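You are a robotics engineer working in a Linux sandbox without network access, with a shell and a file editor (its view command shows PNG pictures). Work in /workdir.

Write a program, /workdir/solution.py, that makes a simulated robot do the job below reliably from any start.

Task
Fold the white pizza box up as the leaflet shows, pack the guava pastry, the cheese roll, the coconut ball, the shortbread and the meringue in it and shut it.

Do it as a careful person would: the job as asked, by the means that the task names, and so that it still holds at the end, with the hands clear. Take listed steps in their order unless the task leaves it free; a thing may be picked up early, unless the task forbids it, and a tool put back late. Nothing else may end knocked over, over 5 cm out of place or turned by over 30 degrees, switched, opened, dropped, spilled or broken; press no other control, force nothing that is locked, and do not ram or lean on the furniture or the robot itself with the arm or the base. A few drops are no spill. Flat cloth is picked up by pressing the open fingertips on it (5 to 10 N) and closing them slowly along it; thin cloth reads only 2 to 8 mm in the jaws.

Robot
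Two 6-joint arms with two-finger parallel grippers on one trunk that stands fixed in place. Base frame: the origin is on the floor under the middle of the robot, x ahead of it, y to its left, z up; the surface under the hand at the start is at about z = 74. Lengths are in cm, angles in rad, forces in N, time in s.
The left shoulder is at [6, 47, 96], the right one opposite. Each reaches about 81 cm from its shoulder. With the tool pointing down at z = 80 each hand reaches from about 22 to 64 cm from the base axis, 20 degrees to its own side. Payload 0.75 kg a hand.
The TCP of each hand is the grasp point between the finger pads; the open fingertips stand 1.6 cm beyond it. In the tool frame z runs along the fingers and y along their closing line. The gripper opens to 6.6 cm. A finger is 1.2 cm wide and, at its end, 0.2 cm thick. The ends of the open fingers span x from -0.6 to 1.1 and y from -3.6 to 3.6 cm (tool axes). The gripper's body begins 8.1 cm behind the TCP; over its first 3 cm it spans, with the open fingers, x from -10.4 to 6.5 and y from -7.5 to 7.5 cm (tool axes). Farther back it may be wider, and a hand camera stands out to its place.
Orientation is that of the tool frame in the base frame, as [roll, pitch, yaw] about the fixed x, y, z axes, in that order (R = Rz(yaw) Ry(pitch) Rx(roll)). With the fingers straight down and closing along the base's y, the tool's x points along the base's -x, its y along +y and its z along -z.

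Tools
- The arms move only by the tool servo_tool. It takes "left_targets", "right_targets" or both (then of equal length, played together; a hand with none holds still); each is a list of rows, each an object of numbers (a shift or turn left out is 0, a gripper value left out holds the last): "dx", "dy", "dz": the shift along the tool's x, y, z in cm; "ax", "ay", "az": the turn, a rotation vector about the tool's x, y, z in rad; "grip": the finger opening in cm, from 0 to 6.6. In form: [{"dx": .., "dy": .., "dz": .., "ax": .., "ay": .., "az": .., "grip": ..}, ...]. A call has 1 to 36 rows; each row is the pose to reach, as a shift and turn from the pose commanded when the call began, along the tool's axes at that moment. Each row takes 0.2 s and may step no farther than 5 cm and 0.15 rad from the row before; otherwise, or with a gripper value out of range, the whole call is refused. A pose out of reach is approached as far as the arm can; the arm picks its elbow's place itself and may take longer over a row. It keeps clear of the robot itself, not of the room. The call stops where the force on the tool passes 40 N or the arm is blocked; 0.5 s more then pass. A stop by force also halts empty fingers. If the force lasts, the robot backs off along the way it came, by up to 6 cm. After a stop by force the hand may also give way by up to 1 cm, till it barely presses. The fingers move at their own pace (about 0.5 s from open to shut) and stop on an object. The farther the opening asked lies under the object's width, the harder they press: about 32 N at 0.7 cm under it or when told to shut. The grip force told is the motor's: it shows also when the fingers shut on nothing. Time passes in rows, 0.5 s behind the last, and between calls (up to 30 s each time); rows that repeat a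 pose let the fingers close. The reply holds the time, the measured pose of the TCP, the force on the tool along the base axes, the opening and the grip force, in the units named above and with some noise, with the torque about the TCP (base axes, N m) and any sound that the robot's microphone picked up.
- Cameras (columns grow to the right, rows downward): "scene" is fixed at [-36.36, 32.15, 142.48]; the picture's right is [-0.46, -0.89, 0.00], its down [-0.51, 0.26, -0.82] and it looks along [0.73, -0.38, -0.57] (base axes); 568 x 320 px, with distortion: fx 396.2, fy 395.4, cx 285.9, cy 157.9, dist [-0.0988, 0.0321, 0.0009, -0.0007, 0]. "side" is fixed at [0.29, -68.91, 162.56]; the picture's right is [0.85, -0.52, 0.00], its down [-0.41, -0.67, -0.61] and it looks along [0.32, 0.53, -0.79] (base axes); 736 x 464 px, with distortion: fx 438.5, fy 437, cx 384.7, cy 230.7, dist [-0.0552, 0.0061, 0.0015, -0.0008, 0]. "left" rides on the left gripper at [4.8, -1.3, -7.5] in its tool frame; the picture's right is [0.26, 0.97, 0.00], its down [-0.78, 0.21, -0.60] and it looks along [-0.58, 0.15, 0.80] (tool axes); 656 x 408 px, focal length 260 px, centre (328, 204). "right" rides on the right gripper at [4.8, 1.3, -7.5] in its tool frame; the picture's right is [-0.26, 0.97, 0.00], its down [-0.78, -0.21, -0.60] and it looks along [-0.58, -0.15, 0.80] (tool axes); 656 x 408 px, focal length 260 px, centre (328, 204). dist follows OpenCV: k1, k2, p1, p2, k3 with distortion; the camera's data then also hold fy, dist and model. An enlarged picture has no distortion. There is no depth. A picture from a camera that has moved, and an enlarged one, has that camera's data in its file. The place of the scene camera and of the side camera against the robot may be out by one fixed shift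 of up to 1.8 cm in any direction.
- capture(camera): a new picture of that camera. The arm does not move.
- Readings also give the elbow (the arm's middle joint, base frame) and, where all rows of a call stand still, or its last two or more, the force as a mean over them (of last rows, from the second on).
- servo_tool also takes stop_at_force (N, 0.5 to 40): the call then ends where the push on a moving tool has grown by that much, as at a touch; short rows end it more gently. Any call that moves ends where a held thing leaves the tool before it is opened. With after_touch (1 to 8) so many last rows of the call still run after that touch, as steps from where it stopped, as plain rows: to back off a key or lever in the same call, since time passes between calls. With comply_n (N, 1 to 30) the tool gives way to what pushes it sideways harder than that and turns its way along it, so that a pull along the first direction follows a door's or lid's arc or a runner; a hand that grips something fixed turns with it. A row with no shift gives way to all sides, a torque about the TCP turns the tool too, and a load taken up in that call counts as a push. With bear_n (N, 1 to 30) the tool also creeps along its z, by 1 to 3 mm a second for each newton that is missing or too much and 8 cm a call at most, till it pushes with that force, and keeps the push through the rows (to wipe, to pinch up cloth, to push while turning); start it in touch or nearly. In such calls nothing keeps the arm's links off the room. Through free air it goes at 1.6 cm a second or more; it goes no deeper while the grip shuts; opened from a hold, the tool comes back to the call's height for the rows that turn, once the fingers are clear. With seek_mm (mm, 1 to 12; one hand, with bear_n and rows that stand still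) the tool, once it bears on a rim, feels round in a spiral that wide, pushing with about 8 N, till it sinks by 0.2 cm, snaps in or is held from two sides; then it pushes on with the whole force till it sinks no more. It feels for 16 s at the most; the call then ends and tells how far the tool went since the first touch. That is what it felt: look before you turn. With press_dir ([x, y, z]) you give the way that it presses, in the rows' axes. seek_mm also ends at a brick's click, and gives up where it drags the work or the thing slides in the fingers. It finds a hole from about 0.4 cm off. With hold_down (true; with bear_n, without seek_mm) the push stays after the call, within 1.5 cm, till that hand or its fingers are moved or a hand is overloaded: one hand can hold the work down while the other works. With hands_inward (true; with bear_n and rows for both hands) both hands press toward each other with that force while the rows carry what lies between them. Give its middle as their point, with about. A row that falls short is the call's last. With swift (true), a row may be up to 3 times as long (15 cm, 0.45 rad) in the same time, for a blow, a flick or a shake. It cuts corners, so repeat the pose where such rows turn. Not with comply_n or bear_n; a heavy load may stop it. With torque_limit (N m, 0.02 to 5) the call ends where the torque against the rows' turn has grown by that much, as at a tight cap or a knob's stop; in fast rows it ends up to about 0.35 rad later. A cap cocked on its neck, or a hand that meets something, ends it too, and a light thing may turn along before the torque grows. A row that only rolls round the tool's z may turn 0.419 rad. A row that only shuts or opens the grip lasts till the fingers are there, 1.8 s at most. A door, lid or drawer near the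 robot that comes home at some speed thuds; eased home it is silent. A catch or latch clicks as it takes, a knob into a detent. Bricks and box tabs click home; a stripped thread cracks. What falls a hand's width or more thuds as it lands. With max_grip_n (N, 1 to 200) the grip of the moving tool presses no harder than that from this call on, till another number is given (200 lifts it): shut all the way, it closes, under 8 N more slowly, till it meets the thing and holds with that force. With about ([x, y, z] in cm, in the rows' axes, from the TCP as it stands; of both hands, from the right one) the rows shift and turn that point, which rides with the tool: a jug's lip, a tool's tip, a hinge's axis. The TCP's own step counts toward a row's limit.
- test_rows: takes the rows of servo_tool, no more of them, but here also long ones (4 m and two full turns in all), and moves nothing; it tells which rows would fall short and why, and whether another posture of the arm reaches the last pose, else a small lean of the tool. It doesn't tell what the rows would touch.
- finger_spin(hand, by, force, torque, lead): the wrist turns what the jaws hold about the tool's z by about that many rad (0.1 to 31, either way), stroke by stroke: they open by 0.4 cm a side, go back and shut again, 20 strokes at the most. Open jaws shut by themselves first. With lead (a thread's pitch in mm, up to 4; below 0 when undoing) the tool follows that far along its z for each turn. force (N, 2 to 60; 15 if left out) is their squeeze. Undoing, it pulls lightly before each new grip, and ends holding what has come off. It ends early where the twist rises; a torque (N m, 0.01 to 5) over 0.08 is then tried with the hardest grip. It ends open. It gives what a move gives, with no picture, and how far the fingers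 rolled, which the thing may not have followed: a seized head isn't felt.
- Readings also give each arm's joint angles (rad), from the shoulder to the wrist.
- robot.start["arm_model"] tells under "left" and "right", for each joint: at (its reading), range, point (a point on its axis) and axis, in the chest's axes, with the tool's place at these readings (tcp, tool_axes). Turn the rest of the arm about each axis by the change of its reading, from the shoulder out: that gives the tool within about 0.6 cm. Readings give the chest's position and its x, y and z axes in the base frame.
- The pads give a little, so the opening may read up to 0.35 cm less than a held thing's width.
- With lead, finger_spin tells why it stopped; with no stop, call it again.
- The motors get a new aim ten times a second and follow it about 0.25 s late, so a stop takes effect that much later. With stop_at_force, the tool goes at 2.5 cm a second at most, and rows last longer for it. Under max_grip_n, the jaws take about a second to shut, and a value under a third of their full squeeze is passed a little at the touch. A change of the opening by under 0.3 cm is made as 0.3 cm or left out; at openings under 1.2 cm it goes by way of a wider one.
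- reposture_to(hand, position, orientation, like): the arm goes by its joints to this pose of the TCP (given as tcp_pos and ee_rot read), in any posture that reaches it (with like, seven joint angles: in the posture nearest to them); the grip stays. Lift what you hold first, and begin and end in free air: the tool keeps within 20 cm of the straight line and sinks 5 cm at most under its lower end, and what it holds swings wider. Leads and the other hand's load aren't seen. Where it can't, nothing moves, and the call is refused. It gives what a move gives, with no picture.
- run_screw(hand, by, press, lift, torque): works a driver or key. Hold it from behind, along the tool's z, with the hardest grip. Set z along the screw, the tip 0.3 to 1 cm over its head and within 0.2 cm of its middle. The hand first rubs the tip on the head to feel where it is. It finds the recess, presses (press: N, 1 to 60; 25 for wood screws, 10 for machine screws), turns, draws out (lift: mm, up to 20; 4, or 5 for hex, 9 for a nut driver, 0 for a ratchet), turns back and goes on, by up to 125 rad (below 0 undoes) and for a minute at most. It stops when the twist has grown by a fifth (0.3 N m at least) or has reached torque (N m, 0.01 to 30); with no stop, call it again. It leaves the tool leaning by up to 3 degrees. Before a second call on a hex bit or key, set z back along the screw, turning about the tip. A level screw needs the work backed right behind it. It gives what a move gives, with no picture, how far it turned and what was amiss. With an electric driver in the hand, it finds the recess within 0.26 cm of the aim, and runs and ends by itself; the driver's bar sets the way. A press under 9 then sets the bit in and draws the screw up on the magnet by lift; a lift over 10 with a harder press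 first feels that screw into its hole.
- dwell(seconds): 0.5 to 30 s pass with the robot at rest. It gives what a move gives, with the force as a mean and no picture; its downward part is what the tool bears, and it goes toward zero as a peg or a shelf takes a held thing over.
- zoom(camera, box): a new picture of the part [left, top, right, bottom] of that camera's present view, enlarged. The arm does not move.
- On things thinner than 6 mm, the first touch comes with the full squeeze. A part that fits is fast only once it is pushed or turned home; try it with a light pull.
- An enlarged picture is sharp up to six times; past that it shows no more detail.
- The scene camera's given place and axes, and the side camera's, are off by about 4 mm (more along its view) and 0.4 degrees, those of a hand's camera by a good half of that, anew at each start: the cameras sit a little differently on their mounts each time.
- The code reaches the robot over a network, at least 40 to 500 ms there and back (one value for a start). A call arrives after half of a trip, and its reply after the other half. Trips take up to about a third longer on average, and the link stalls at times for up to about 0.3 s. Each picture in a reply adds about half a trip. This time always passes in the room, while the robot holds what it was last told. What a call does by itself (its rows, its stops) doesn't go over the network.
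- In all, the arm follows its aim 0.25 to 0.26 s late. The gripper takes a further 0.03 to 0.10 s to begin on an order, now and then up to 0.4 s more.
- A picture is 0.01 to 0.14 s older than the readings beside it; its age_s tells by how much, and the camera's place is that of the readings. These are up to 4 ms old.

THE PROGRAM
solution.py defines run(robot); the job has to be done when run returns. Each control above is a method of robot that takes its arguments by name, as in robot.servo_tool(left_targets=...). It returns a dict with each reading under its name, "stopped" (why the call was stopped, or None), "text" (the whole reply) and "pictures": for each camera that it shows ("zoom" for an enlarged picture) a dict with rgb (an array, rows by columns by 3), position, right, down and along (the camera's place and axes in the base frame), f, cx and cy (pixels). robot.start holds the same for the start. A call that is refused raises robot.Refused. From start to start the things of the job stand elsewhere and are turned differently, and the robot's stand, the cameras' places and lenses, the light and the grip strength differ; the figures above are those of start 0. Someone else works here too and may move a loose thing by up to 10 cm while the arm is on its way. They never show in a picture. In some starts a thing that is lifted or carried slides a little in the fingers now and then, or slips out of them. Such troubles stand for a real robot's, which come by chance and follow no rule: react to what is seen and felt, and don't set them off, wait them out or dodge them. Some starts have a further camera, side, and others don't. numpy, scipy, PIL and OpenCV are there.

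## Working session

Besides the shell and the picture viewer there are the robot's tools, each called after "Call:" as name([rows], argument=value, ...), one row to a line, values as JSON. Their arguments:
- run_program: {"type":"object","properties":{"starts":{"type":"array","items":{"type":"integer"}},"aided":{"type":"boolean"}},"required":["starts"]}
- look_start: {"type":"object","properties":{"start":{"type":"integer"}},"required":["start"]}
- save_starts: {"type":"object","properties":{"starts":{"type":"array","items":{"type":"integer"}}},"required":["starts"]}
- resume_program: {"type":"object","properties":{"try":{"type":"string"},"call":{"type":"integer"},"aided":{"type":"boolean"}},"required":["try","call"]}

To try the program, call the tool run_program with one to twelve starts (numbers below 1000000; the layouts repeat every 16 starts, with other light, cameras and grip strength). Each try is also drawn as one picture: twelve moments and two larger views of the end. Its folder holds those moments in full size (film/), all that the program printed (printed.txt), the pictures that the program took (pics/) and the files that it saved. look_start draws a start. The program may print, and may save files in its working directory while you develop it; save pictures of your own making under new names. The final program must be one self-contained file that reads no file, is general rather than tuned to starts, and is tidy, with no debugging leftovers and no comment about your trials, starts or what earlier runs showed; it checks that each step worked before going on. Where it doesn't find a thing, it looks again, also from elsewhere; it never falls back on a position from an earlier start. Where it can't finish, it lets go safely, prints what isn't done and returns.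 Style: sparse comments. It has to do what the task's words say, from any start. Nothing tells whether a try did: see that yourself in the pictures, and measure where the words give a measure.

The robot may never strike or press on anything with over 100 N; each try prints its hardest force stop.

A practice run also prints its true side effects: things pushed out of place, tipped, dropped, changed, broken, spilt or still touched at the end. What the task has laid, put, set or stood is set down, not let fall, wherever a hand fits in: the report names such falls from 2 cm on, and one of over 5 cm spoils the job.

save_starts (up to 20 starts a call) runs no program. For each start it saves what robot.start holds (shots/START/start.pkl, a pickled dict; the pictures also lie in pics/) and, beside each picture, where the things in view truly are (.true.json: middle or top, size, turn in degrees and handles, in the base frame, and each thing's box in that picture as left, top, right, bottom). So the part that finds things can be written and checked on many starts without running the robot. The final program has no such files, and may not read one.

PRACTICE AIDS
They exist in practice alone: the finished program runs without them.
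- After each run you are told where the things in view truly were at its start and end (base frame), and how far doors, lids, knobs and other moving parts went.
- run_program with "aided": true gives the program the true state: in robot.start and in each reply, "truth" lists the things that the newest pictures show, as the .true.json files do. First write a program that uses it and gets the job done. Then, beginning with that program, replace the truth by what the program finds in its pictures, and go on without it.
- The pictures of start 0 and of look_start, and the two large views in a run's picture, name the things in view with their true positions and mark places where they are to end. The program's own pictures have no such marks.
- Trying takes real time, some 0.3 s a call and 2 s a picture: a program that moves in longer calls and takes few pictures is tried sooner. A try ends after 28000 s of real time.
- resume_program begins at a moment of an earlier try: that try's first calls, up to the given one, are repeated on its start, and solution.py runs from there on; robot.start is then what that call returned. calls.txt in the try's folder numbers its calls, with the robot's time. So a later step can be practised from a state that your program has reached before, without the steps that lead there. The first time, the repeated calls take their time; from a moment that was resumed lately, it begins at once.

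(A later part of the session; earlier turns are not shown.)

```bash
cd /workdir; cat dev/rig.py
```

```text
from paint import *
import re
import time

FOLDS = [n for n in PANELS if n != 'base']
CAL = {'right': slice(0, 15), 'left': slice(15, 30)}
BOX, FOLD = slice(30, 33), slice(33, 33 + len(FOLDS))


def sample(img, uv):
    uv = uv.astype(np.float32)
    return cv2.remap(img, uv[..., 0], uv[..., 1], cv2.INTER_LINEAR, borderMode=cv2.BORDER_REPLICATE)


def finger_edges(opening):
    rows = []
    a, b = np.array([0.8, opening / 2 + 0.015, 1.6]), np.array([-0.21, opening / 2 + 0.015, 1.6])
    for s in (1, -1):
        for p, d, u in ((a, b - a, np.linspace(0.25, 0.75, 6)),
                        (b, [-1.747, 0.471, -5], np.linspace(0.08, 0.85, 14)),
                        (a + [0, 0.15, 0], [0.989, 2.234, -5], np.linspace(0.08, 0.6, 12))):
            rows.append(np.c_[p + np.outer(u, d), np.tile(d, (len(u), 1))] * [1, s, 1, 1, s, 1])
    return np.vstack(rows)


def finger_mask(view, mount, opening, loaded=False):
    mask = np.zeros((view.h, view.w), np.uint8)
    if loaded:
        uv = view.project(mount, [(x, y * opening / 2, z) for x in (-3, 3.6) for y in (-1, 1) for z in (-0.8, 2)])
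        cv2.fillConvexPoly(mask, cv2.convexHull(uv.astype(np.int32)), 1)
    for s in (1, -1):
        pts = [(x, s * (opening / 2 + y), z) for z, xs, ys in
               ((1.6, (-0.21, 0.8), (0, 0.2)), (-3.0, (-1.85, 1.75), (0.4, 2.3)),
                (-5.0, (-2.7, 2.5), (0.6, 3.1)), (-7.5, (-2.7, 2.0), (0.6, 3.1)))
               for x in xs for y in ys]
        uv = np.clip(view.project(mount, pts), -3000, 3000)
        cv2.fillConvexPoly(mask, cv2.convexHull(uv.astype(np.int32)), 1)
    return cv2.dilate(mask, np.ones((7, 7), np.uint8))


class Edges:
    """Edge strengths of a picture along given normals."""

    def __init__(self, view):
        rgb = cv2.GaussianBlur(view.rgb.astype(np.float32), (0, 0), 0.7)
        white = rgb.min(2)
        top = np.percentile(white, 98)
        self.view = view
        self.white = (white / top).astype(np.float32)
        dark = (rgb.max(2) < 0.3 * top).astype(np.uint8)
        dark = cv2.morphologyEx(dark, cv2.MORPH_OPEN, np.ones((7, 7), np.uint8))
        self.hidden = np.float32(view.hidden | cv2.dilate(dark, np.ones((3, 3), np.uint8)))

    def profile(self, uv, n, kind, reach):
        s = np.arange(-reach - 2, reach + 2.01, 0.5)
        pts = uv[:, None] + s[None, :, None] * n[:, None]
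        w = sample(self.white, pts)
        inner, outer = w[:, 2:-6], w[:, 6:-2]
        g = (inner - outer) / np.maximum(np.maximum(inner, outer), 0.4)
        g = np.where(kind[:, None] == 0, g, abs(g) * 2)
        seen = (sample(self.hidden, pts[:, 4:-4]) < 0.1) & self.view.inside(pts[:, 4:-4])
        return s[4:-4], np.where(seen & (w[:, :-8] > 0.3), np.minimum(g, 0.35) + 0.05 * g, 0)

    def match(self, uv, n, kind, reach):
        s, g = self.profile(uv, n, kind, reach)
        k = np.clip((g * np.exp(-0.5 * (s / reach) ** 2)).argmax(1), 1, len(s) - 2)
        r = np.arange(len(k))
        wide = sample(self.white, uv[:, None] + (s[k][:, None] + np.arange(-2.5, 2.6, 0.5))[..., None] * n[:, None])
        slope = wide[:, :-1] - wide[:, 1:]
        slope = np.maximum(slope * np.sign(slope[:, 3:7].sum(1))[:, None], 0) ** 2 + 1e-9
        off = s[k] + slope @ np.arange(-2.25, 2.3, 0.5) / slope.sum(1)
        return off, g[r, k] > 0.08


class Rig:
    def __init__(self, robot):
        self.robot = robot
        self.arms = {s: Arm(s, robot.start) for s in CAL}
        self.x = np.zeros(FOLD.stop)
        arm = [0.02, 0.01, 0.01, 0.06, 0.06, 0.06] + [0.2] * 3 + [0.004] * 3
        self.P = np.diag(np.square(arm + [0.01, 0.01, 0.3] + arm + [1.0, 1.0, 0.3] + [1.5, 1.5, 0.05] + [0.1] * len(FOLDS)))
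        self.reply = robot.start
        self.load = None
        self.clicks = 0
        self.mounted = set()

    def box(self, x=None):
        bx, by, turn = (self.x if x is None else x)[BOX]
        return frame(rv([0, 0, turn]), [bx, by, TABLE])

    @property
    def folds(self):
        return dict(zip(FOLDS, self.x[FOLD]))

    def expect(self, name, angle, spread):
        i = FOLD.start + FOLDS.index(name)
        self.x[i] = angle
        self.P[i, :] = self.P[:, i] = 0
        self.P[i, i] = spread ** 2

    def loosen(self, shift, turn):
        self.P[BOX, BOX] += np.diag([shift, shift, turn]) ** 2

    def store(self, x, P):
        self.x, self.P = x, (P + P.T) / 2
        for s, arm in self.arms.items():
            arm.cal = x[CAL[s]]

    def eye(self, view, x):
        return inv(self.box(x)) @ self.arms[view.side].camera(x[CAL[view.side]], view.q)

    def camera(self, view):
        return self.box() @ self.eye(view, self.x)

    def shot(self, side):
        view, arm = View(self.robot.capture(camera=side)['pictures'][side]), self.arms[side]
        if side not in self.mounted and arm.opening > 6 and self.fit_mount(side, view):
            self.mounted.add(side)
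        return self.label(side, view)

    def label(self, side, view):
        arm = self.arms[side]
        view.side, view.q = side, arm.q.copy()
        view.hidden = finger_mask(view, nudge(MOUNT[side], arm.cal[6:12]), arm.opening, self.load == side)
        view.edges, view.evidence = Edges(view), Evidence(view)
        return view

    def fit_mount(self, side, view):
        arm, part = self.arms[side], slice(CAL[side].start + 6, CAL[side].start + 12)
        E = finger_edges(arm.opening)
        value = cv2.GaussianBlur(view.rgb.astype(np.float32).max(2), (0, 0), 0.6)
        d, prior = self.x[part].copy(), np.linalg.inv(self.P[part, part])
        for reach in (16, 8, 4, 3):
            def pixels(d, pts=E[:, :3]):
                return view.project(nudge(MOUNT[side], d), pts)
            uv = pixels(d)
            t = pixels(d, E[:, :3] + 0.01 * E[:, 3:]) - uv
            n = np.c_[t[:, 1], -t[:, 0]] / np.linalg.norm(t, axis=1)[:, None]
            core = np.repeat(pixels(d, [[0, s * (arm.opening / 2 + 0.5), -1] for s in (1, -1)]), len(E) // 2, 0)
            n *= np.sign(((uv - core) * n).sum(1))[:, None]
            s = np.arange(-reach - 1, reach + 1.01, 0.25)
            p = sample(value, uv[:, None] + s[None, :, None] * n[:, None])
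            g = np.where(p[:, :-8] < 110, p[:, 8:] - p[:, :-8], 0)
            ok = (g.max(1) > 30) & view.inside(uv)
            target = uv + s[4:-4][g.argmax(1)][:, None] * n
            for _ in range(3):
                e = ((pixels(d) - target) * n).sum(1)
                J = np.stack([((pixels(d + h) - pixels(d)) * n).sum(1) / 1e-4 for h in 1e-4 * np.eye(6)], 1)
                scale = max(0.6, reach / 5)
                w = ok / (scale ** 2 + e ** 2) * 0.3
                H = J.T @ (J * w[:, None]) + prior
                d = d - np.linalg.solve(H, J.T @ (w * e) + prior @ (d - self.x[part]))
        if (ok & (abs(e) < 1)).sum() < 30:
            return False
        self.x[part] = d
        self.P[part, part] = np.linalg.inv(H) + np.diag([0.03] * 3 + [0.0] * 3) ** 2
        self.store(self.x, self.P)
        return True

    def fit(self, views, guess, P, reaches):
        """Fit the box to pictures, from a guess; gives the new state, its covariance and how well it matches."""
        k, eyes = 6 * len(views), [self.eye(v, self.x) for v in views]
        m = k + len(FOLDS)

        def offsets(x):
            return np.concatenate([gap(e, self.eye(v, x)) for e, v in zip(eyes, views)])

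        def unpack(y, i):
            return nudge(eyes[i], y[6 * i:6 * i + 6]), dict(zip(FOLDS, guess[FOLD] + y[k:]))

        G = np.zeros((m, len(self.x)))
        G[k:, FOLD] = np.eye(len(FOLDS))
        for i in np.r_[CAL[views[0].side], BOX]:
            G[:k, i] = offsets(self.x + 1e-5 * (np.arange(len(self.x)) == i)) / 1e-5
        S = G @ P @ G.T + np.diag(([0.04] * 3 + [0.0015] * 3) * len(views) + [0.3] * len(FOLDS)) ** 2
        prior, y = np.linalg.inv(S), np.r_[offsets(guess), np.zeros(len(FOLDS))]
        free = [j for j in range(k, m) if S[j, j] > 0.5]

        def measure(i, view, reach):
            index, local, uv, n, kind = visible_edges(view, *unpack(y, i))
            if len(index) < 10:
                return np.zeros((0, m + 2))
            off, found = view.edges.match(uv, n, kind, reach)

            def misfit(y):
                pose, folds = unpack(y, i)
                return ((view.project(pose, place_samples(panel_frames(folds), index, local)) - uv) * n).sum(1) - off

            e, J = misfit(y), np.zeros((len(uv), m))
            for j in [*range(6 * i, 6 * i + 6), *free]:
                J[:, j] = (misfit(y + 1e-4 * np.eye(m)[j]) - e) / 1e-4
            return np.c_[e, found * np.where(kind == 0, 0.3, 0.15), J]

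        for reach in reaches:
            rows = np.vstack([measure(i, view, reach) for i, view in enumerate(views)])
            if not len(rows):
                return None
            e, trust, J = rows[:, 0], rows[:, 1], rows[:, 2:]
            scale, step = max(0.7, reach / 4), np.zeros(m)
            for _ in range(5):
                w = trust / (1 + ((e + J @ step) / scale) ** 2) ** 2 / scale ** 2
                H = J.T @ (J * w[:, None]) + prior
                step = -np.linalg.solve(H, J.T @ (w * e) + prior @ y)
            y, e = y + step, e + J @ step
        gain, surprise, folds = P @ G.T @ prior, y @ prior @ y, unpack(y, 0)[1]
        poses = [unpack(y, i)[0] for i in range(len(views))]
        scores, shares, missing = zip(*(v.evidence.weigh(Canvas(v).add(pose, folds)) for v, pose in zip(views, poses)))
        return dict(x=np.r_[self.x[:FOLD.start], guess[FOLD]] + gain @ y, P=P - gain @ (S - np.linalg.inv(H)) @ gain.T, before=P,
                    score=sum(scores) - 3 * surprise, share=np.mean(shares), missing=sum(missing, []), surprise=surprise,
                    count=((trust > 0) & (abs(e) < 1.5)).sum(), poses=poses, folds=folds)

    def plan(self, arm, path, speed=2.5, spin=0.11):
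        """Rows of joint angles, opening and push through (pose, opening[, push]) points."""
        rows, q, last, grip, push = [], arm.aim, arm.pose(arm.aim), arm.grip, arm.push
        for T, opening, *more in path:
            d = gap(last, T)
            load = more[0] if more else np.zeros(6)
            opening = grip if opening is None else opening
            n = max(1, int(np.ceil(max(np.linalg.norm(d[:3]) / speed, np.linalg.norm(d[3:]) / spin,
                                       np.linalg.norm((load - push)[:3]) / 7) - 0.01)))
            u0 = 0.0
            for end in np.arange(1, n + 1) / n:
                while u0 < end:
                    u = end
                    ahead, miss = arm.solve(nudge(last, d * u), q)
                    parts = np.ceil(abs(ahead - q).max() / (1.6 * spin))
                    if parts > 1:
                        u = u0 + (end - u0) / parts
                        ahead, miss = arm.solve(nudge(last, d * u), q)
                    if miss > 0.1 or not arm.allows(ahead) or len(rows) > 400:
                        raise OutOfReach(f'{arm.side} hand: {T[:3, 3].round(1)}')
                    q, u0 = ahead, u
                    rows.append((q, grip + (opening - grip) * u, push + (load - push) * u))
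            last, grip, push = T, opening, load
        return rows

    def targets(self, arm, rows):
        """Rows for the robot, each joint led by its friction band and by the push wanted."""
        out, before = [], np.eye(4)
        for q, grip, push in rows:
            lead = arm.lead(q, push)
            arm.way = np.clip(arm.way + (q + lead - arm.aim - arm.led) / np.radians(0.15), -1, 1)
            T = arm.chain(q + lead + arm.bias + arm.band * arm.way)[0]
            arm.aim, arm.grip, arm.push, arm.led = q, grip, push, lead
            step = gap(before, inv(arm.sent) @ T)
            before = nudge(before, step / max(1.0, np.linalg.norm(step[:3]) / 4.9, np.linalg.norm(step[3:]) / 0.147))
            out.append(dict(zip(('dx', 'dy', 'dz', 'ax', 'ay', 'az', 'grip'), map(float, [*gap(np.eye(4), before), np.clip(grip, 0, 6.6)]))))
        return out + out[-1:], arm.sent @ before

    def send(self, plans, onward=True, **options):
        """Play joint rows. A stop relaxes both arms; if card merely slid out of the jaws, they go on."""
        first, total = 0, max(len(p) for p in plans.values())
        while first < total:
            holds = {s: [(a.aim, a.grip, a.push)] * 2 for s, a in self.arms.items() if s not in plans and a.push.any()}
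            calls = {s: self.targets(self.arms[s], [rows[min(k, len(rows) - 1)] for k in range(first, min(first + 34, total))])
                     for s, rows in plans.items()}
            self.reply = self.robot.servo_tool(**{s + '_targets': c[0] for s, c in calls.items()}, **options)
            self.clicks += self.reply['text'].count('click')
            for side, arm in self.arms.items():
                arm.read(self.reply)
                arm.sent = calls[side][1] if side in calls else arm.sent
            if not self.reply['stopped'] and 'out of reach' not in self.reply['text']:
                first += 34
                continue
            for side in self.arms if self.reply['stopped'] else plans:
                self.arms[side].settle()
            slid = re.search(r'row (\d+) .*held thing left', self.reply['text'])
            if slid and holds:
                self.send(holds)
            if not (slid and onward):
                return False
            first = max(first + 1, min(first + int(slid[1]), first + 34, total - 2))
        return True

    def move(self, side, path, speed=2.5, spin=0.11, **options):
        return self.send({side: self.plan(self.arms[side], path, speed, spin)}, **options)

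    def route(self, side, poses, opening=None, straight=True):
        """Straight lines or the joints' own arcs through free air, the wrist turning within its range."""
        arm = self.arms[side]
        path, q = [], arm.aim
        for T in poses:
            goal = arm.posture(T)
            if goal is None:
                raise OutOfReach(f'{side} hand: {T[:3, 3].round(1)}')
            p0 = arm.pose(q)[:3, 3]
            n = int(abs(goal - q)[3:].max() / 0.5 if straight else abs(goal - q).max() / 0.1) + 1
            for u in np.arange(1, n + 1) / n:
                P = arm.pose(q + u * (goal - q))
                path.append((frame(P[:3, :3], p0 + u * (T[:3, 3] - p0)) if straight else P, opening))
            q = goal
        return path

    def travel(self, side, poses, opening=None, speed=3.8):
        arm = self.arms[side]
        try:
            rows = self.plan(arm, self.route(side, poses, opening), speed, 0.125)
        except OutOfReach:
            rows = self.plan(arm, self.route(side, poses, opening, False), speed, 0.125)
        ok = self.send({side: rows})
        if ok:
            self.learn(side)
        return ok

    def learn(self, side):
        """In free air, what is left between aim and reading is the servo's own error."""
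        arm = self.arms[side]
        for j in range(6):
            h = np.array([1.0, arm.way[j]])
            P = arm.doubt[j] + np.diag(np.radians([0.08, 0.02]) ** 2)
            gain = P @ h / (h @ P @ h + np.radians(0.12) ** 2)
            arm.bias[j], arm.band[j] = [arm.bias[j], arm.band[j]] + gain * (arm.aim[j] - arm.q[j])
            arm.doubt[j] = P - np.outer(gain, h @ P)
        arm.band = np.clip(arm.band, 0.001, 0.02)

    def error(self, side):
        arm = self.arms[side]
        return gap(arm.pose(arm.aim), arm.pose())


class OutOfReach(Exception):
    pass
```

```bash
cd /workdir; cat dev/hands.py
```

```text
from scene import *

WIDE = 6.6
SIDES = ('side+', 'side-')
PLATFORM = (18.6, 92.5)
STEEP = 2.8
BODY = np.array([(x, y, z) for x, y in ((-4.0, 7.5), (-4.0, -7.5), (3.0, 7.5), (3.0, -7.5), (6.0, 2.5), (6.0, -2.5))
                 for z in (-9.7, -12.7)] + [(x, y, -20.0) for x in (-3.5, 3.5) for y in (-3.5, 3.5)]
                + [(-10.7, y, z) for y in (-2.4, 2.4) for z in (-11.5, -16.0)])
FLANKS = np.vstack([BODY] + [(x, s * y, z) for x in (-2, 2) for s in (1, -1) for y, z in ((5.0, -3.5), (6.3, -6.6))])


def shell(*spans):
    P = np.stack(np.meshgrid(*(np.linspace(a, b, int((b - a) / 1.2) + 2) for a, b in spans)), -1).reshape(-1, 3)
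    return P[((P == P.min(0)) | (P == P.max(0))).any(1)]


HULL = np.vstack([shell((-4.3, 2.7), (-7.5, 7.5), (-12.7, -9.7)), shell((3.4, 6.2), (-2.7, 2.7), (-11.5, -8.7)),
                  shell((-10.7, -4.3), (-2.4, 2.4), (-16.2, -11.4)), shell((-3.8, 3.8), (-3.5, 3.5), (-25, -12.7))])
FINGER = np.array([(x * (0.5 - 0.28 * z), y * (0.2 - 0.44 * z) - (1 - y) * 0.094 * z, z) for z in np.arange(-9, 0.1, 1.0)
                   for x in (-1, -0.5, 0, 0.5, 1) for y in (0, 0.5, 1)]).clip([-2.6, 0, -10], [2.1, 3, 0])


def fingers(opening, beyond=0.0):
    P = FINGER[FINGER[:, 2] <= -beyond] + [0, opening / 2, 0]
    return np.vstack([P, P * [1, -1, 1]])


def leeway(folds, T, opening, beyond=3.0):
    """Room between the box or the table and a hand posed in the box's frame; the fingers' ends don't count."""
    P = apply(T, np.vstack([HULL, fingers(opening, beyond)]))
    room = [P[:len(HULL), 2].min() - 2.5]
    for name, F in list(panel_frames(folds).items())[1:]:
        n, d = PRISMS[name]
        room.append((apply(inv(F), P) @ n.T - d).max(1).min() - 0.4)
    return min(room)


class Unfinished(Exception):
    pass


def upright(yaw=0.0, lean=0.0, toward=90.0):
    """Hand pointing down, turned by yaw; its top leans toward a compass direction (degrees)."""
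    way = np.array([np.cos(np.radians(toward)), np.sin(np.radians(toward)), 0])
    return rv(np.cross(UP, way) * np.radians(lean)) @ rv(UP * np.radians(yaw)) @ DOWN


PARK = {'right': frame(upright(0), (30, -48, 102)), 'left': frame(upright(-50), (31, 27, 100))}


def raised(T, by):
    return frame(p=by * UP) @ T


def box_at(place):
    return frame(rv(UP * place[2]), [*place[:2], TABLE])


def off_platform(T):
    P = apply(T, BODY)
    return bool(((P[:, 0] > PLATFORM[0]) | (P[:, 2] > PLATFORM[1])).all())


class Hands(Rig):
    """Moving about over the table and keeping track of the box."""

    def __init__(self, robot):
        super().__init__(robot)
        self.learnt = set()
        self.fixed = {n for n in FOLDS if 'ear' not in n}
        self.tall = np.zeros(GRID.shape[:2])

    def note(self, tag, side='right'):
        pass

    def reaches(self, side, T):
        P = apply(T, FLANKS)
        tall = self.tall[cells(P)]
        return off_platform(T) and ((tall == 0) | (P[:, 2] - TABLE > tall)).all() and self.arms[side].posture(T) is not None

    def above(self, side, T, by):
        """A pose raised by this much, or as far as the arm reaches."""
        return next((P for P in (raised(T, k) for k in np.arange(by, 0, -1.5))
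                     if self.arms[side].slack(P) > 1 and self.arms[side].posture(P) is not None), T)

    def hop(self, side, T, opening=None, height=8.0):
        """Go to a pose by way of a height that clears the box's walls."""
        arm = self.arms[side]
        now = arm.pose(arm.aim)
        far = np.linalg.norm(gap(now, T) * [1, 1, 0, 4, 4, 4]) > 1.5
        before, after = ([self.above(side, P, TABLE + height - P[2, 3])] if far and P[2, 3] < TABLE + height - 1.2 else [] for P in (now, T))
        for _ in range(3):
            if self.travel(side, before + after + [T], opening):
                return
            self.move(side, [(self.above(side, arm.pose(arm.aim), 4), None)])
            before = []
        raise Unfinished(f'the {side} hand is blocked')

    def park(self, side):
        self.hop(side, PARK[side], WIDE, 20)

    def use(self, side):
        """Get the other hand out of the way."""
        other = 'left' if side == 'right' else 'right'
        if np.linalg.norm(self.arms[other].pose()[:3, 3] - PARK[other][:3, 3]) > 5:
            self.park(other)

    def rivals(self, guesses=({},), places=None):
        """States to fit from: each set of changed folds at each place of the box."""
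        out = []
        for guess in guesses:
            for place in [self.x[BOX]] if places is None else places:
                x, P = self.x.copy(), self.P.copy()
                x[BOX.stop - len(place):BOX.stop] = place
                for name, angle in guess.items():
                    i = FOLD.start + FOLDS.index(name)
                    P[i, :] = P[:, i] = 0
                    x[i], P[i, i] = angle, 36
                out.append((x, P))
        return out

    def contest(self, views, states, reaches):
        return max(filter(None, (self.fit(views, *s, reaches) for s in states)), key=lambda f: f['score'], default=None)

    def scan(self, views, best, name):
        """Try one fold at every angle. Gives the better fit, and whether the pictures tell that fold."""
        angles, moving, totals = np.arange(-28 if 'ear' in name else -4, 101, 4), family(name), 0
        for view, pose in zip(views, best['poses']):
            still = Canvas(view).add(pose, best['folds'], [n for n in PANELS if n not in moving])
            totals += np.array([view.evidence.weigh(still.copy().add(pose, {**best['folds'], name: a}, moving))[0]
                                for a in (best['folds'][name], *angles)])
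        if totals.max() > totals[0] + 15:
            i, x, P = FOLD.start + FOLDS.index(name), best['x'].copy(), best['before'].copy()
            x[i], P[i, :], P[:, i] = angles[totals[1:].argmax()], 0, 0
            P[i, i] = 9
            best = max(best, self.fit(views, x, P, (6, 4, 3)) or best, key=lambda f: f['score'])
        return best, totals[1:][abs(angles - best['folds'][name]) > 13].max() < totals.max() - 15

    def best_fit(self, views, states, tested=(), least=30, share=0.66):
        """Keep the best fit if it is good and tells the tested folds; panels that aren't found are tried at other folds."""
        best, told = self.contest(views, states, (24, 16, 10, 6, 4, 3)), True
        if best and best['count'] > least and best['share'] > 0.4:
            for name in tested:
                best, clear = self.scan(views, best, name)
                told &= clear
            for name in dict.fromkeys(n for m in best['missing'][:2] for n in (m, PANELS[m][0])):
                if name not in {'base', *self.fixed, *tested} and set(family(name)) & set(best['missing']):
                    best = self.scan(views, best, name)[0]
        self.seen = (views[-1], best)
        if best and told and best['count'] > least and best['share'] > share and best['surprise'] < 30:
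            self.store(best['x'], best['P'])
            return True
        return False

    def fix(self, folds):
        for name, angle in folds.items():
            self.expect(name, angle, 0.5)
        self.fixed |= set(folds)

    def fit_among(self, places, views, guesses, tested, least):
        """Settle the box's place first, and then its folds."""
        rough = self.contest(views[:1], self.rivals([guesses[len(guesses) // 2]], places), (40, 24, 16, 10, 6, 4, 3))
        return bool(rough) and self.best_fit(views, self.rivals(guesses, [rough['x'][:BOX.stop]]), tested, least)

    def search(self, views, guesses=({},), tested=(), turn=45, moved=True):
        """Find the box anywhere in a picture."""
        x, P = self.x.copy(), self.P.copy()
        place = locate(self, views[0], {**self.folds, **guesses[len(guesses) // 2]}, np.radians(np.arange(-turn, turn + 1, 3)))
        steps = [(0, 0, 0), (2, 0, 0.08), (-2, 0, -0.08), (0, 3, -0.08), (0, -3, 0.08), (2, -3, -0.12), (-2, 3, 0.12)]
        if moved:
            self.x[BOX] = place
            self.P[BOX, :] = self.P[:, BOX] = 0
            self.loosen(3, 0.1)
        if self.fit_among(place + steps, views, guesses, tested, 80):
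            return True
        self.store(x, P)
        return False

    def overview(self, guesses=({},)):
        """Look for the box from high up, from several places if need be."""
        if self.arms['left'].pose()[1, 3] < 12 and self.arms['left'].opening > 6:
            self.park('left')
        for x, y, yaw in ((30, -28, 0), (36, -18, 0), (32, -42, 0), (38, -30, 90), (26, -15, 0)):
            self.hop('right', frame(upright(yaw), (x, y, TABLE + 29)), WIDE, 29)
            if self.search([self.shot('right')], guesses):
                return
        raise Unfinished('the box is not to be seen')

    def glance(self, views, guesses=({},), drift=1.0, tested=()):
        """Update the box's place from pictures; guesses are rival sets of changed folds."""
        self.loosen(drift, 0.03 * drift)
        self.P[FOLD, FOLD] += np.diag([2.0 * (abs(a) > 2 and n not in self.fixed) for n, a in self.folds.items()])
        places = [np.r_[apply(self.box(), step)[:2], self.x[BOX][2]] for step in ((2, 0, 0), (-2, 0, 0), (0, 2, 0), (0, -2, 0))]
        return (self.best_fit(views, self.rivals(guesses), tested) or self.fit_among(places, views, guesses, tested, 30)
                or self.search(views, guesses, tested, 21))

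    def see(self, guesses=({},), drift=1.0):
        if self.glance([self.shot('right')], guesses, drift):
            return True
        self.overview(guesses)
        return False

    def facing(self, point, yaw, height=19.0):
        """A stand from which the right hand's camera looks obliquely at a point of the box."""
        way = rv(UP * np.radians(yaw))[:, 0]
        return self.box() @ frame(upright(yaw, 10, yaw + 180), np.array([*point, height]) - 7 * way)

    def inspect(self, stands, guesses, tested=(), least=1, height=8.0):
        """Look from one stand after another, until the pictures together tell the tested folds."""
        views = []
        for T in stands:
            if self.reaches('right', T):
                self.hop('right', T, WIDE, height)
                views.append(self.shot('right'))
                if len(views) >= least and self.glance(views, guesses, 1.3, tested):
                    return
        if not (views and self.glance(views, guesses, 0.1)):
            self.overview(guesses)

    def stand_over(self, pose_of, height=8.0):
        """Bring the right hand to a pose given in terms of the box, until a look confirms its place."""
        for attempt in range(5):
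            T = pose_of()
            self.hop('right', T, WIDE, height)
            close = self.see()
            if np.linalg.norm(gap(T, pose_of())[:3]) < 1.5 and (close or attempt):
                return None if close else self.hop('right', pose_of(), WIDE, height)
        raise Unfinished('the box does not stay in its place')

    def survey(self):
        """Find the box, learn the right arm's errors on it and map the free part of the table."""
        self.x[BOX] = 38, -25, 0
        self.overview()
        middle, views = np.array([np.clip(self.x[BOX][0], 36, 41), np.clip(self.x[BOX][1], -32, -22), TABLE]), []
        for offset, yaw, lean, toward in (((0, -8, 22), 0, 15, 180), ((2, -14, 17), 90, 0, 0), ((-6, 2, 11), 90, 25, -20),
                                          ((4, 14, 16), -90, 15, 150), ((-2, 6, 10), 0, 0, 0)):
            self.hop('right', frame(upright(yaw, lean, toward), middle + offset), WIDE)
            self.see(drift=0.02)
            views.append(self.seen[0])
            self.note('survey')
        self.map_table(views)

    def map_table(self, views):
        free = np.zeros(GRID.shape[:2], np.uint8)
        for view in views:
            free |= on_table(view, self.camera(view), [surfaces(view)[1] & (view.hidden == 0)])[0]
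        rows = free[:, (GRID[0, :, 1] > -70) & (GRID[0, :, 1] < 0)].sum(1) > 12
        self.table_edge = GRID[rows.argmax(), 0, 0]
        free[GRID[..., 0] < self.table_edge + 2] = 1
        for poly in self.outline(self.x[BOX]):
            cv2.fillPoly(free, [np.round((poly - GRID[0, 0])[:, ::-1] / CELL).astype(np.int32)], 1)
        free = cv2.morphologyEx(free, cv2.MORPH_CLOSE, np.ones((5, 5), np.uint8))
        count, label, stats, _ = cv2.connectedComponentsWithStats(1 - free)
        blocked = (stats[:, cv2.CC_STAT_AREA] * CELL ** 2 > 120)[label] & (label > 0)
        self.room = cv2.distanceTransform((~blocked).astype(np.uint8), cv2.DIST_L2, 5) * CELL
        P = apply(inv(self.box()), np.dstack([GRID, self.room]))
        leaflet = cv2.dilate((blocked & (P[..., 0] > 15) & (P[..., 1] < 21) & (GRID[..., 1] > -70)).astype(np.uint8), np.ones((3, 3), np.uint8))
        self.tall = np.minimum(cv2.distanceTransform(leaflet, cv2.DIST_L2, 5) * CELL * STEEP, 28)

    def outline(self, place):
        F, B = panel_frames(self.folds), box_at(place)
        return [apply(B @ F[n], np.c_[v[3], np.zeros(len(v[3]))])[:, :2] for n, v in PANELS.items()]

    def clearance(self, places):
        """Free table round the parts of the box that lie low, at each of these places."""
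        P = place_samples(panel_frames(self.folds), S_PANEL, S_POINT)
        P = P[P[:, 2] < 1.5][::3]
        c, s = np.cos(places[:, 2:]), np.sin(places[:, 2:])
        return self.room[cells(places[:, None, :2] + np.dstack([c * P[:, 0] - s * P[:, 1], s * P[:, 0] + c * P[:, 1]]))].min(1)

    def let_go(self, side='right', opening=WIDE, by=6.5):
        arm = self.arms[side]
        T = arm.pose(arm.aim)
        self.move(side, [(T, opening), (raised(T, 0.5), opening), (raised(T, by), opening)])
        self.learn(side)

    def back_off(self, side, by, opening=None):
        """Draw a hand back along its fingers, as far as the arm allows."""
        arm = self.arms[side]
        T = arm.pose(arm.aim)
        way = [P for P in (T @ frame(p=[0, 0, -k]) for k in np.arange(0, by + 0.1, 1.0)) if arm.posture(P) is not None]
        if way:
            self.move(side, [(way[0], opening), (way[-1], opening)])

    def make_room(self, want, suits, margin=2.5):
        """Unless the hands reach all that they need to, bring the box to the nearest free place where they do."""
        def fits(place):
            return suits(box_at(place))

        def good(place):
            way = self.clearance(np.linspace(self.x[BOX], place, 6))
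            return (way.min() >= min(way[0], 0.4) and all(fits(place + slip) for slip in ((0, 0, 0), (-0.5, 0, 0), (0.5, -0.7, 0)))
                    and (self.handle(SIDES, place) or self.foothold(place) is not None))

        for _ in range(4):
            if fits(self.x[BOX]):
                return True
            turns = [self.x[BOX][2], *np.radians([-8, -4, 0, 4, 8] if max(map(self.folds.get, SIDES)) > 55 else [])]
            steps = np.stack(np.meshgrid(np.arange(-7, 7.1, 0.5), np.arange(-19.5, 12.1, 1.5), turns), -1).reshape(-1, 3)
            places = steps + [*want, 0]
            room = self.clearance(places)
            cost = np.linalg.norm(steps * [1, 0.4, 12], axis=1) + 2.5 * np.maximum(0, margin - room)
            order = [i for i in cost.argsort() if room[i] > 0.4 and places[i, 0] > self.table_edge + 7][:2000]
            place = next(filter(good, places[order]), None)
            if place is None:
                return False
            self.shift_box(place)
        return fits(self.x[BOX])

    def can_take(self, hold, place):
        return all(self.reaches('right', raised(B @ hold, k)) for B in (self.box(), box_at(place)) for k in (0, 5.5))

    def handle(self, names, place):
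        """A raised side, and a pose on it, by which the box can be taken to a place."""
        holds = [(n, frame(upright(90), (11.15 if n == 'side+' else -11.15, y, 2.3))) for n in names for y in (-3, 4) if self.folds[n] > 55]
        return next(((n, H) for n, H in holds if self.can_take(H, place)), None)

    def foothold(self, place):
        """A pose on the base by which the box can be dragged to a place."""
        return next((H for H in (frame(upright(0), (x, 0, THICK)) for x in (3, 0, -3)) if self.can_take(H, place)), None)

    def carry_box(self, name, hold, place):
        """Pinch a side, which also sets it upright, and take the box to a place."""
        above = frame(p=(np.sign(hold[0, 3]) * 3 * np.cos(np.radians(self.folds[name])), 0, 5.5)) @ hold
        self.stand_over(lambda: self.box() @ above)
        A, B = self.box() @ hold, self.box() @ hold if place is None else box_at(place) @ hold
        self.move('right', [(raised(self.box() @ above, -4), WIDE), (A, 4), (A, 2), (A, 1), (A, 0), (A, 0), (raised(A, 0.15), 0)], 2, max_grip_n=200)
        self.move('right', [(raised(B, 0.15), 0)], 1.5, 0.06)
        self.move('right', [(B, 1), (B, 2.5), (B, 4), (raised(B, 5.5), WIDE)])
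        self.learn('right')
        self.x[BOX] = self.x[BOX] if place is None else place
        self.note('carried box')
        self.see([{} if name in self.fixed else {name: max(self.folds[name], 81)}], 1.3)

    def shift_box(self, place):
        """Carry the box by a raised side, or drag it under the fingertips while it is flat."""
        handle = self.handle(SIDES, place)
        if handle:
            return self.carry_box(*handle, place)
        H = self.foothold(place)
        self.stand_over(lambda: raised(self.box() @ H, 7))
        A, B = self.box() @ H, box_at(place) @ H
        way = (B - A)[:3, 3] / (np.linalg.norm((B - A)[:3, 3]) + 1e-6)
        down = np.r_[-12 * UP, 0, 0, 0]
        pull = down + np.r_[5 * way, 0, 0, 0]
        self.move('right', [(raised(A, 0.5), WIDE), (A, WIDE, down), (A, WIDE, pull), (B, WIDE, pull), (B, WIDE, down)], 1.5, 0.04)
        self.let_go()
        self.x[BOX] = place
        self.note('dragged')
        self.see(drift=1.3)
```

```bash
cd /workdir; cat dev/fold.py
```

```text
from hands import *

# name: (middle of the stroke on the crease, way out, panels that rise together)
FLAPS = {'side+': ((11.15, 0), (1, 0), ['side+']), 'side-': ((-11.15, 0), (-1, 0), ['side-']),
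         'wing+': ((10.65, -25), (1, 0), ['wing+']), 'wing-': ((-10.65, -25), (-1, 0), ['wing-']),
         'flap': ((0, -32.78), (0, -1), ['flap']), 'top': ((0, 14.45), (0, 1), ['top', 'inner']),
         'front': ((0, 9.65), (0, 1), ['front', 'top', 'inner'])}
LENGTH = {'side': 4.8, 'wing': 4.05, 'flap': 4.12, 'front': 4.8, 'top': 0.69, 'inner': 4.58}
CURL = ('top', 'inner')
BENCH = (41.0, -29.0)
STANDING = 82.0
FLARE = 0.094


def turn2(degrees):
    c, s = np.cos(np.radians(degrees)), np.sin(np.radians(degrees))
    return np.array([[c, -s], [s, c]])


def outer_face(chain):
    """Points along the lower face of hinged panels, given as (name, fold) from the first crease on."""
    root, angle, out = np.zeros(2), 0.0, []
    for name, fold in chain:
        angle, length = angle + max(fold, 0), LENGTH[name.strip('+-')]
        out.append(root + np.c_[np.linspace(0, length, 50), np.full(50, -THICK / 2)] @ turn2(angle).T)
        root = root + turn2(angle)[:, 0] * length
    return np.vstack(out)


def span(chain, depth=0.0, tilt=0.0):
    """Opening at which the outer finger meets a flap while the inner tip stands behind its crease."""
    a, b = ((outer_face(chain) + [depth + 0.2, -THICK / 2]) @ turn2(tilt)).T
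    return (a - FLARE * b)[b >= min(-0.3, b.max() - 0.01)].max() - 0.2


class Stance:
    """Hand poses astride a crease, with the inner fingertip on the panel behind it."""

    def __init__(self, box, point, way, yaw=None, lean=0.0):
        self.box, self.point, self.way = box, np.array([*point, THICK]), np.array([*way, 0.0])
        self.yaw = (0 if way[1] else np.pi / 2) if yaw is None else yaw
        self.lean = lean

    def __call__(self, depth, tilt, opening, lift=0.0, down=0.0, inward=0.0, share=0.0, grip=None):
        lean = np.radians(self.lean)
        R = rv(np.cross(self.way, UP) * np.radians(tilt))
        half = R @ self.way * (opening / 2 + 0.2)
        foot = self.point - (depth + 0.2) * self.way + (lift + 0.5 * abs(lean)) * UP
        T = frame(R @ rv(self.way * lean) @ rv(UP * self.yaw) @ DOWN, foot + half)
        force = self.box[:3, :3] @ (-down * UP - inward * self.way)
        return (self.box @ T, opening if grip is None else grip,
                np.r_[force, np.cross(self.box[:3, :3] @ half * (share - 1), force)])

    def step_on(self, depth):
        """Down past the flap's edge with room to spare, then in to the depth and onto the card."""
        return [self(depth - 1, 0, WIDE, lift=7), self(depth - 1, 0, WIDE, lift=1.2), self(depth, 0, WIDE, lift=0.7),
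                self(depth, 0, WIDE, lift=0.1), self(depth, 0, WIDE, down=19, inward=3)]

    def depth(self, arm):
        """How far behind the crease the inner fingertip stands."""
        tips = apply(inv(self.box) @ arm.pose(), [[0, s * (arm.opening / 2 + 0.2), 0] for s in (1, -1)])
        return ((self.point - tips) @ self.way).max() - 0.2


class Folder(Hands):
    def chain(self, name, more=0.0):
        return [(n, self.folds[n] + more * (n == name)) for n in FLAPS[name][2]]

    def angle(self, name):
        return max(0.0, self.folds[name] + self.folds['inner'] * (name == 'top'))

    def stance(self, name, box=None):
        """A stance that the wrist can tilt in; it leans sideways if it must and the flap is already off the table."""
        arm, flat, best = self.arms['right'], self.angle(name) < 9 and name != 'front', None
        for lean, half_turns in [(k, n) for k in ((0,) if flat else (0, -12, 12, -20, 20)) for n in (0, 1)]:
            S = Stance(self.box() if box is None else box, *FLAPS[name][:2], lean=lean)
            S.yaw -= np.pi * half_turns
            q, S.most = arm.posture(S(2, 0, 4.5)[0]), 0
            for tilt in range(12, 52, 3) if q is not None else ():
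                q, miss = arm.solve(S(2, tilt, 4.5)[0], q)
                if miss > 0.1 or not arm.allows(q) or q[4] < 0.22:
                    break
                S.most = tilt
            if S.most >= (15 if flat else 51) and (best is None or S.most > best.most + 3):
                best = S
            if S.most == 51:
                break
        return best

    def step_off(self, S, path, depth):
        """Open and straighten the hand while it still holds the card down, then lift it."""
        arm = self.arms['right']
        for _ in range(2):
            if self.move('right', path + [S(depth, 0, WIDE, lift=0.5), S(min(depth, 3.5), 0, WIDE, lift=7 + 3 * (self.folds['top'] > 70))]):
                return self.learn('right')
            path = [(raised(arm.pose(arm.aim), 0.3), WIDE)]
        self.let_go()

    def pry(self, name, attempt=0, most=44):
        """Pinch a low flap's edge against the card behind its crease, and tilt the hand to raise it."""
        S, arm, rest = self.stance(name), self.arms['right'], self.angle(name)
        S.point += np.cross(S.way, UP) * (0, 1.5, -1.5)[attempt % 3]
        reach = 5.65 if name == 'front' else span(self.chain(name))
        flat = rest < 4 and name != 'front'
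        tilt = -(2.3, 2.8, 2.0, 3.2)[attempt % 4] if flat else -1.2
        squeeze = ((11.5, 10, 12.5)[attempt % 3] if flat else 10 if rest < 9 else 7.5) - 2.5 * (name == 'top' and attempt < 2)
        d = WIDE - 0.45 - reach
        way_in = [S(d - 1.5, tilt, WIDE, lift=k) for k in (9, 1.2)] if name == 'front' else [S(d, tilt, WIDE, lift=6)]
        ok = self.move('right', way_in + [S(d, tilt, WIDE, lift=k) for k in (1.1, 0.15)] + [S(d, tilt, WIDE, down=17, share=0.5)]
                       + [S(d, tilt, reach + d - 0.6, down=17, inward=2, share=0.5)] * 3, 1.5, max_grip_n=squeeze)
        if name == 'front':
            ok = ok and self.move('right', [S(d, tilt, reach + d - 0.6, down=17, inward=2, grip=reach + d - 1.6)] * 3)
        self.note('close')
        w, d = arm.opening, S.depth(arm)
        tilts = [t for t in (-0.5, 1, 2.5, 4, 6, 8, 10, 12, 14, 16, 18, 21, 24, 27, 30, 33, 36, 39, 42, 44, 48) if t <= min(most, S.most)]
        if ok:
            self.move('right', [S(d, t, w - t * (t + 2 * rest) / 2400, down=23 if flat else 21, inward=8 if flat else 6,
                                  grip=max(0, w - 1 - t / 25)) for t in tilts], 1.0, 0.09, onward=False)
            self.note('tilt')
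        d = S.depth(arm)
        self.step_off(S, [S(d, tilts[-1] * 0.6, min(WIDE, arm.opening + 1), down=12), S(d, 0, WIDE, down=12)] * ok, d)

    def sweep(self, name, top):
        """Close the outer finger on a raised flap, whose edge slides up it as the flap bends over."""
        S, rest = self.stance(name), self.angle(name)
        d = min(4.2 if top > 140 else 3.6, WIDE - 0.5 - span(self.chain(name)))

        def at(angle, slack=0.0, **push):
            tilt = np.clip(angle - (68 if name == 'top' else 80), 0, 48)
            return S(d, tilt, np.clip(span(self.chain(name, angle - rest), d, tilt) + slack, 0, WIDE), **push)

        angles = np.linspace(rest, top, int((top - rest) / 7) + 2)
        self.move('right', S.step_on(d) + [at(a, down=21, inward=4) for a in angles] + [at(top, down=23, inward=4)] * 8 * (top > 140),
                  2, 0.11, max_grip_n=13)
        self.note(f'sweep {d:.1f} {top:.0f}')
        self.step_off(S, [at(a, 0.2, down=15) for a in np.linspace(min(top, 145), 85, 5)[1:]] + [S(d, 0, WIDE, down=12)], d)

    def flatten(self, name):
        """Lay a raised flap right over onto the card behind its crease."""
        S = self.stance(name)
        d = min(4.7 if name == 'top' else 5.3, WIDE - 0.2 - span(self.chain(name)))
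        arc = [(20, 6.3), (35, 5.5), (45, 4.0), (45, 3.0), (45, 1.9)]
        if name != 'top':
            tips = [turn2(a)[:, 0] * 2.7 + [d + 0.2, 0] for a in (75, 90, 112, 135, 155, 170, 179, 179)]
            arc = [(np.degrees(np.arctan2(z, x)), min(WIDE, np.hypot(x, z) - 0.3)) for x, z in tips]
        self.move('right', S.step_on(d) + [S(d, *p, down=20, inward=3) for p in arc], 2, 0.11, max_grip_n=15)
        self.note(f'flatten {d:.1f}')
        self.step_off(S, [S(d, *p, down=15) for p in arc[-2::-1]] + [S(d, 0, WIDE, down=12)], d)

    def holding(self, S, depth, tilt, front=STANDING, **more):
        chain = [('front', front)] + [(n, self.folds[n]) for n in CURL]
        return S(depth, tilt, min(WIDE, span(chain, depth, tilt) - 0.1), **more)

    def stand_front_up(self, S, top=STANDING):
        """Close the outer finger on the front wall till it stands, then lean the hand out of the inner wall's way."""
        rest, chain = min(self.folds['front'], 69), self.chain('front')
        across = outer_face(chain)[:, 0]
        d = min(max(3.5, 0.6 - across.min()), WIDE - 0.3 - span(chain))
        entry = np.clip((WIDE - across.max() - across.min()) / 2, d - 0.8, d)
        path = [S(entry, 0, WIDE, lift=1.2), S(d, 0, WIDE, lift=1), S(d, 0, WIDE, lift=0.1), S(d, 0, WIDE, down=19, inward=3)]
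        most = np.interp(d, [2.9, 4.0], [47, 41.5])
        for angle in np.linspace(rest, top, 9):
            x, z = outer_face([('front', angle)] + chain[1:])[-1]
            tilt = np.clip(0.9 * (angle - rest), np.degrees(np.arctan2(-x - d, z)) - 9, most)
            path.append(self.holding(S, d, tilt, angle, down=20, inward=4))
        path += [self.holding(S, d, t, top, down=20, inward=4) for t in np.linspace(tilt, most, int((most - tilt) / 9) + 2)[1:]]
        self.hop('right', S(entry, 0, WIDE, lift=10)[0], WIDE, 10)
        ok = self.move('right', path, 2, 0.1, max_grip_n=15)
        self.note('raised')
        return ok, d, most

    def let_front_go(self, S, ok, depth, tilt):
        way = [self.holding(S, depth, t, front, down=15) for t, front in ((tilt, STANDING), (30, 72), (15, 58))]
        self.step_off(S, way * ok + [S(depth, 5, WIDE, down=12)], depth)

    def lookout(self, name):
        """Where the hand stands to look at a flap."""
        depth, lift = (6.5, 10) if name == 'front' else (4.5, 8) if name == 'top' else (2.5, 8)
        return (self.stance(name) or Stance(self.box(), *FLAPS[name][:2]))(depth, 0, WIDE, lift=lift)[0]

    def curls(self, *eased):
        """The top and inner folds as they are, the more bent of the two eased by these amounts."""
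        curl = max(CURL, key=self.folds.get)
        return [{**{n: self.folds[n] for n in CURL}, curl: self.folds[curl] - k} for k in eased]

    def judge(self, name):
        """See where a flap has come to rest."""
        point, way, _ = FLAPS[name]
        yaw = 0 if way[0] else 90
        stands, angles = [self.lookout(name), self.facing(point, yaw), self.facing(point, yaw + 45)], range(0, 95, 13)
        if name == 'front':
            guesses = [{'front': a, **curl, **{e: max(self.folds[e], 44 + a / 1.6) for e in ('fear+', 'fear-')}}
                       for a in (5, 22, 38, 54) for curl in self.curls(0, 12)]
            return self.inspect([stands[1], stands[0], stands[2]], guesses, ['front'], 2, 11)
        if name.startswith('side') and self.folds[name] > 45:
            for ear in ('fear', 'bear'):
                self.expect(ear + name[-1], -5, 4)
        guesses = [dict(zip(CURL, pair)) for a in angles for pair in ((a, 0), (0, a))] if name == 'top' else [{name: a} for a in angles]
        self.inspect(stands, guesses, [name], 1, 7)

    def can_crease(self, name, box):
        S = Stance(box, *FLAPS[name][:2])
        first = S(min(2.6, WIDE - 0.5 - span(self.chain(name)) - (self.angle(name) >= 30)), -2, WIDE)[0]
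        if not all(self.reaches('right', T) for T in (first, raised(first, 7))):
            return False
        S = self.stance(name, box)
        return S is not None and off_platform(S(4.2, S.most, 2.4)[0])

    def crease(self, name, enough, leniency=5):
        """Bend a flap again and again until it stays up at the angle wanted."""
        deep = pries = 0
        self.fixed -= set(FLAPS[name][2])
        for _ in range(24):
            if self.angle(name) >= enough - leniency * deep:
                return
            if not self.make_room(BENCH, lambda box: self.can_crease(name, box)):
                raise Unfinished(f'there is no room to fold the {name}')
            if np.linalg.norm(gap(self.lookout(name), self.arms['right'].pose()) * [1, 1, 0.5, 9, 9, 9]) > 3.5:
                self.stand_over(lambda: self.lookout(name), height=10 if self.folds['top'] > 30 else 8)
                continue
            before = self.angle(name)
            if name == 'front' and before < 27:
                self.pry(name, 0, 48 if before < 15 else 42)
            elif name == 'front':
                S = self.stance(name)
                self.let_front_go(S, *self.stand_front_up(S, 88))
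                deep += 1
            elif before < 30:
                self.pry(name, pries)
                pries += 1
            elif before < (64 if name.startswith('wing') else 58):
                self.sweep(name, 133)
            else:
                self.sweep(name, 147) if name in ('flap', *SIDES) else self.flatten(name)
                deep += 1
            self.note('up')
            self.judge(name)
        raise Unfinished(f'the {name} does not stay up')

    def swing_ear(self, name, pivot, arc, back):
        """With one fingertip planted inside the corner, swing the other round it, taking the ear along."""
        sx, sy = (1 if name[-1] == '+' else -1), (1 if name[0] == 'f' else -1)

        def at(box, swing, opening, **more):
            way = (sx * np.sin(np.radians(swing)), sy * np.cos(np.radians(swing)))
            return Stance(box, (sx * pivot[0], sy * pivot[1]), way, -np.radians(swing) * sx * sy)(0, 5, opening, **more)

        if not self.make_room(BENCH, lambda box: all(self.reaches('right', at(box, *p)[0]) for p in arc)):
            raise Unfinished(f'there is no room to fold the {name}')
        self.stand_over(lambda: at(self.box(), *arc[0], lift=7)[0])
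        B = self.box()
        ok = self.move('right', [at(B, *arc[0], lift=1), at(B, *arc[0], lift=0.1)] + [at(B, *p, down=18) for p in arc[:1] + arc],
                       2, 0.11, max_grip_n=200)
        self.note('ear')
        if ok and self.move('right', [at(B, *p, down=15) for p in back] + [at(B, *back[-1], lift=0.7), at(B, back[-1][0], WIDE, lift=7)], 2.5, 0.125):
            self.learn('right')
        else:
            self.let_go()
        side = 'side' + name[-1]
        if side not in self.fixed:
            self.expect(side, min(self.folds[side], 69), 5)
        corner = (9.5 * sx, 9.5 * sy)
        self.inspect([self.arms['right'].pose(self.arms['right'].aim), self.facing(corner, 90 * sy), self.facing(corner, 45 * sy)],
                     [{name: a} for a in range(0, 95, 18)], [name])

    def tuck_ear(self, name):
        arc = ((40, 6.6), (20, 6.0), (0, 5.2), (-20, 4.2), (-32, 3.2), (-38, 2.3))
        for _ in range(5):
            if self.folds[name] > 55:
                return
            self.swing_ear(name, (9.8, 5.7), arc, (arc[-2], (-10, 5.5)))
        raise Unfinished(f'the {name} does not stay in')
```

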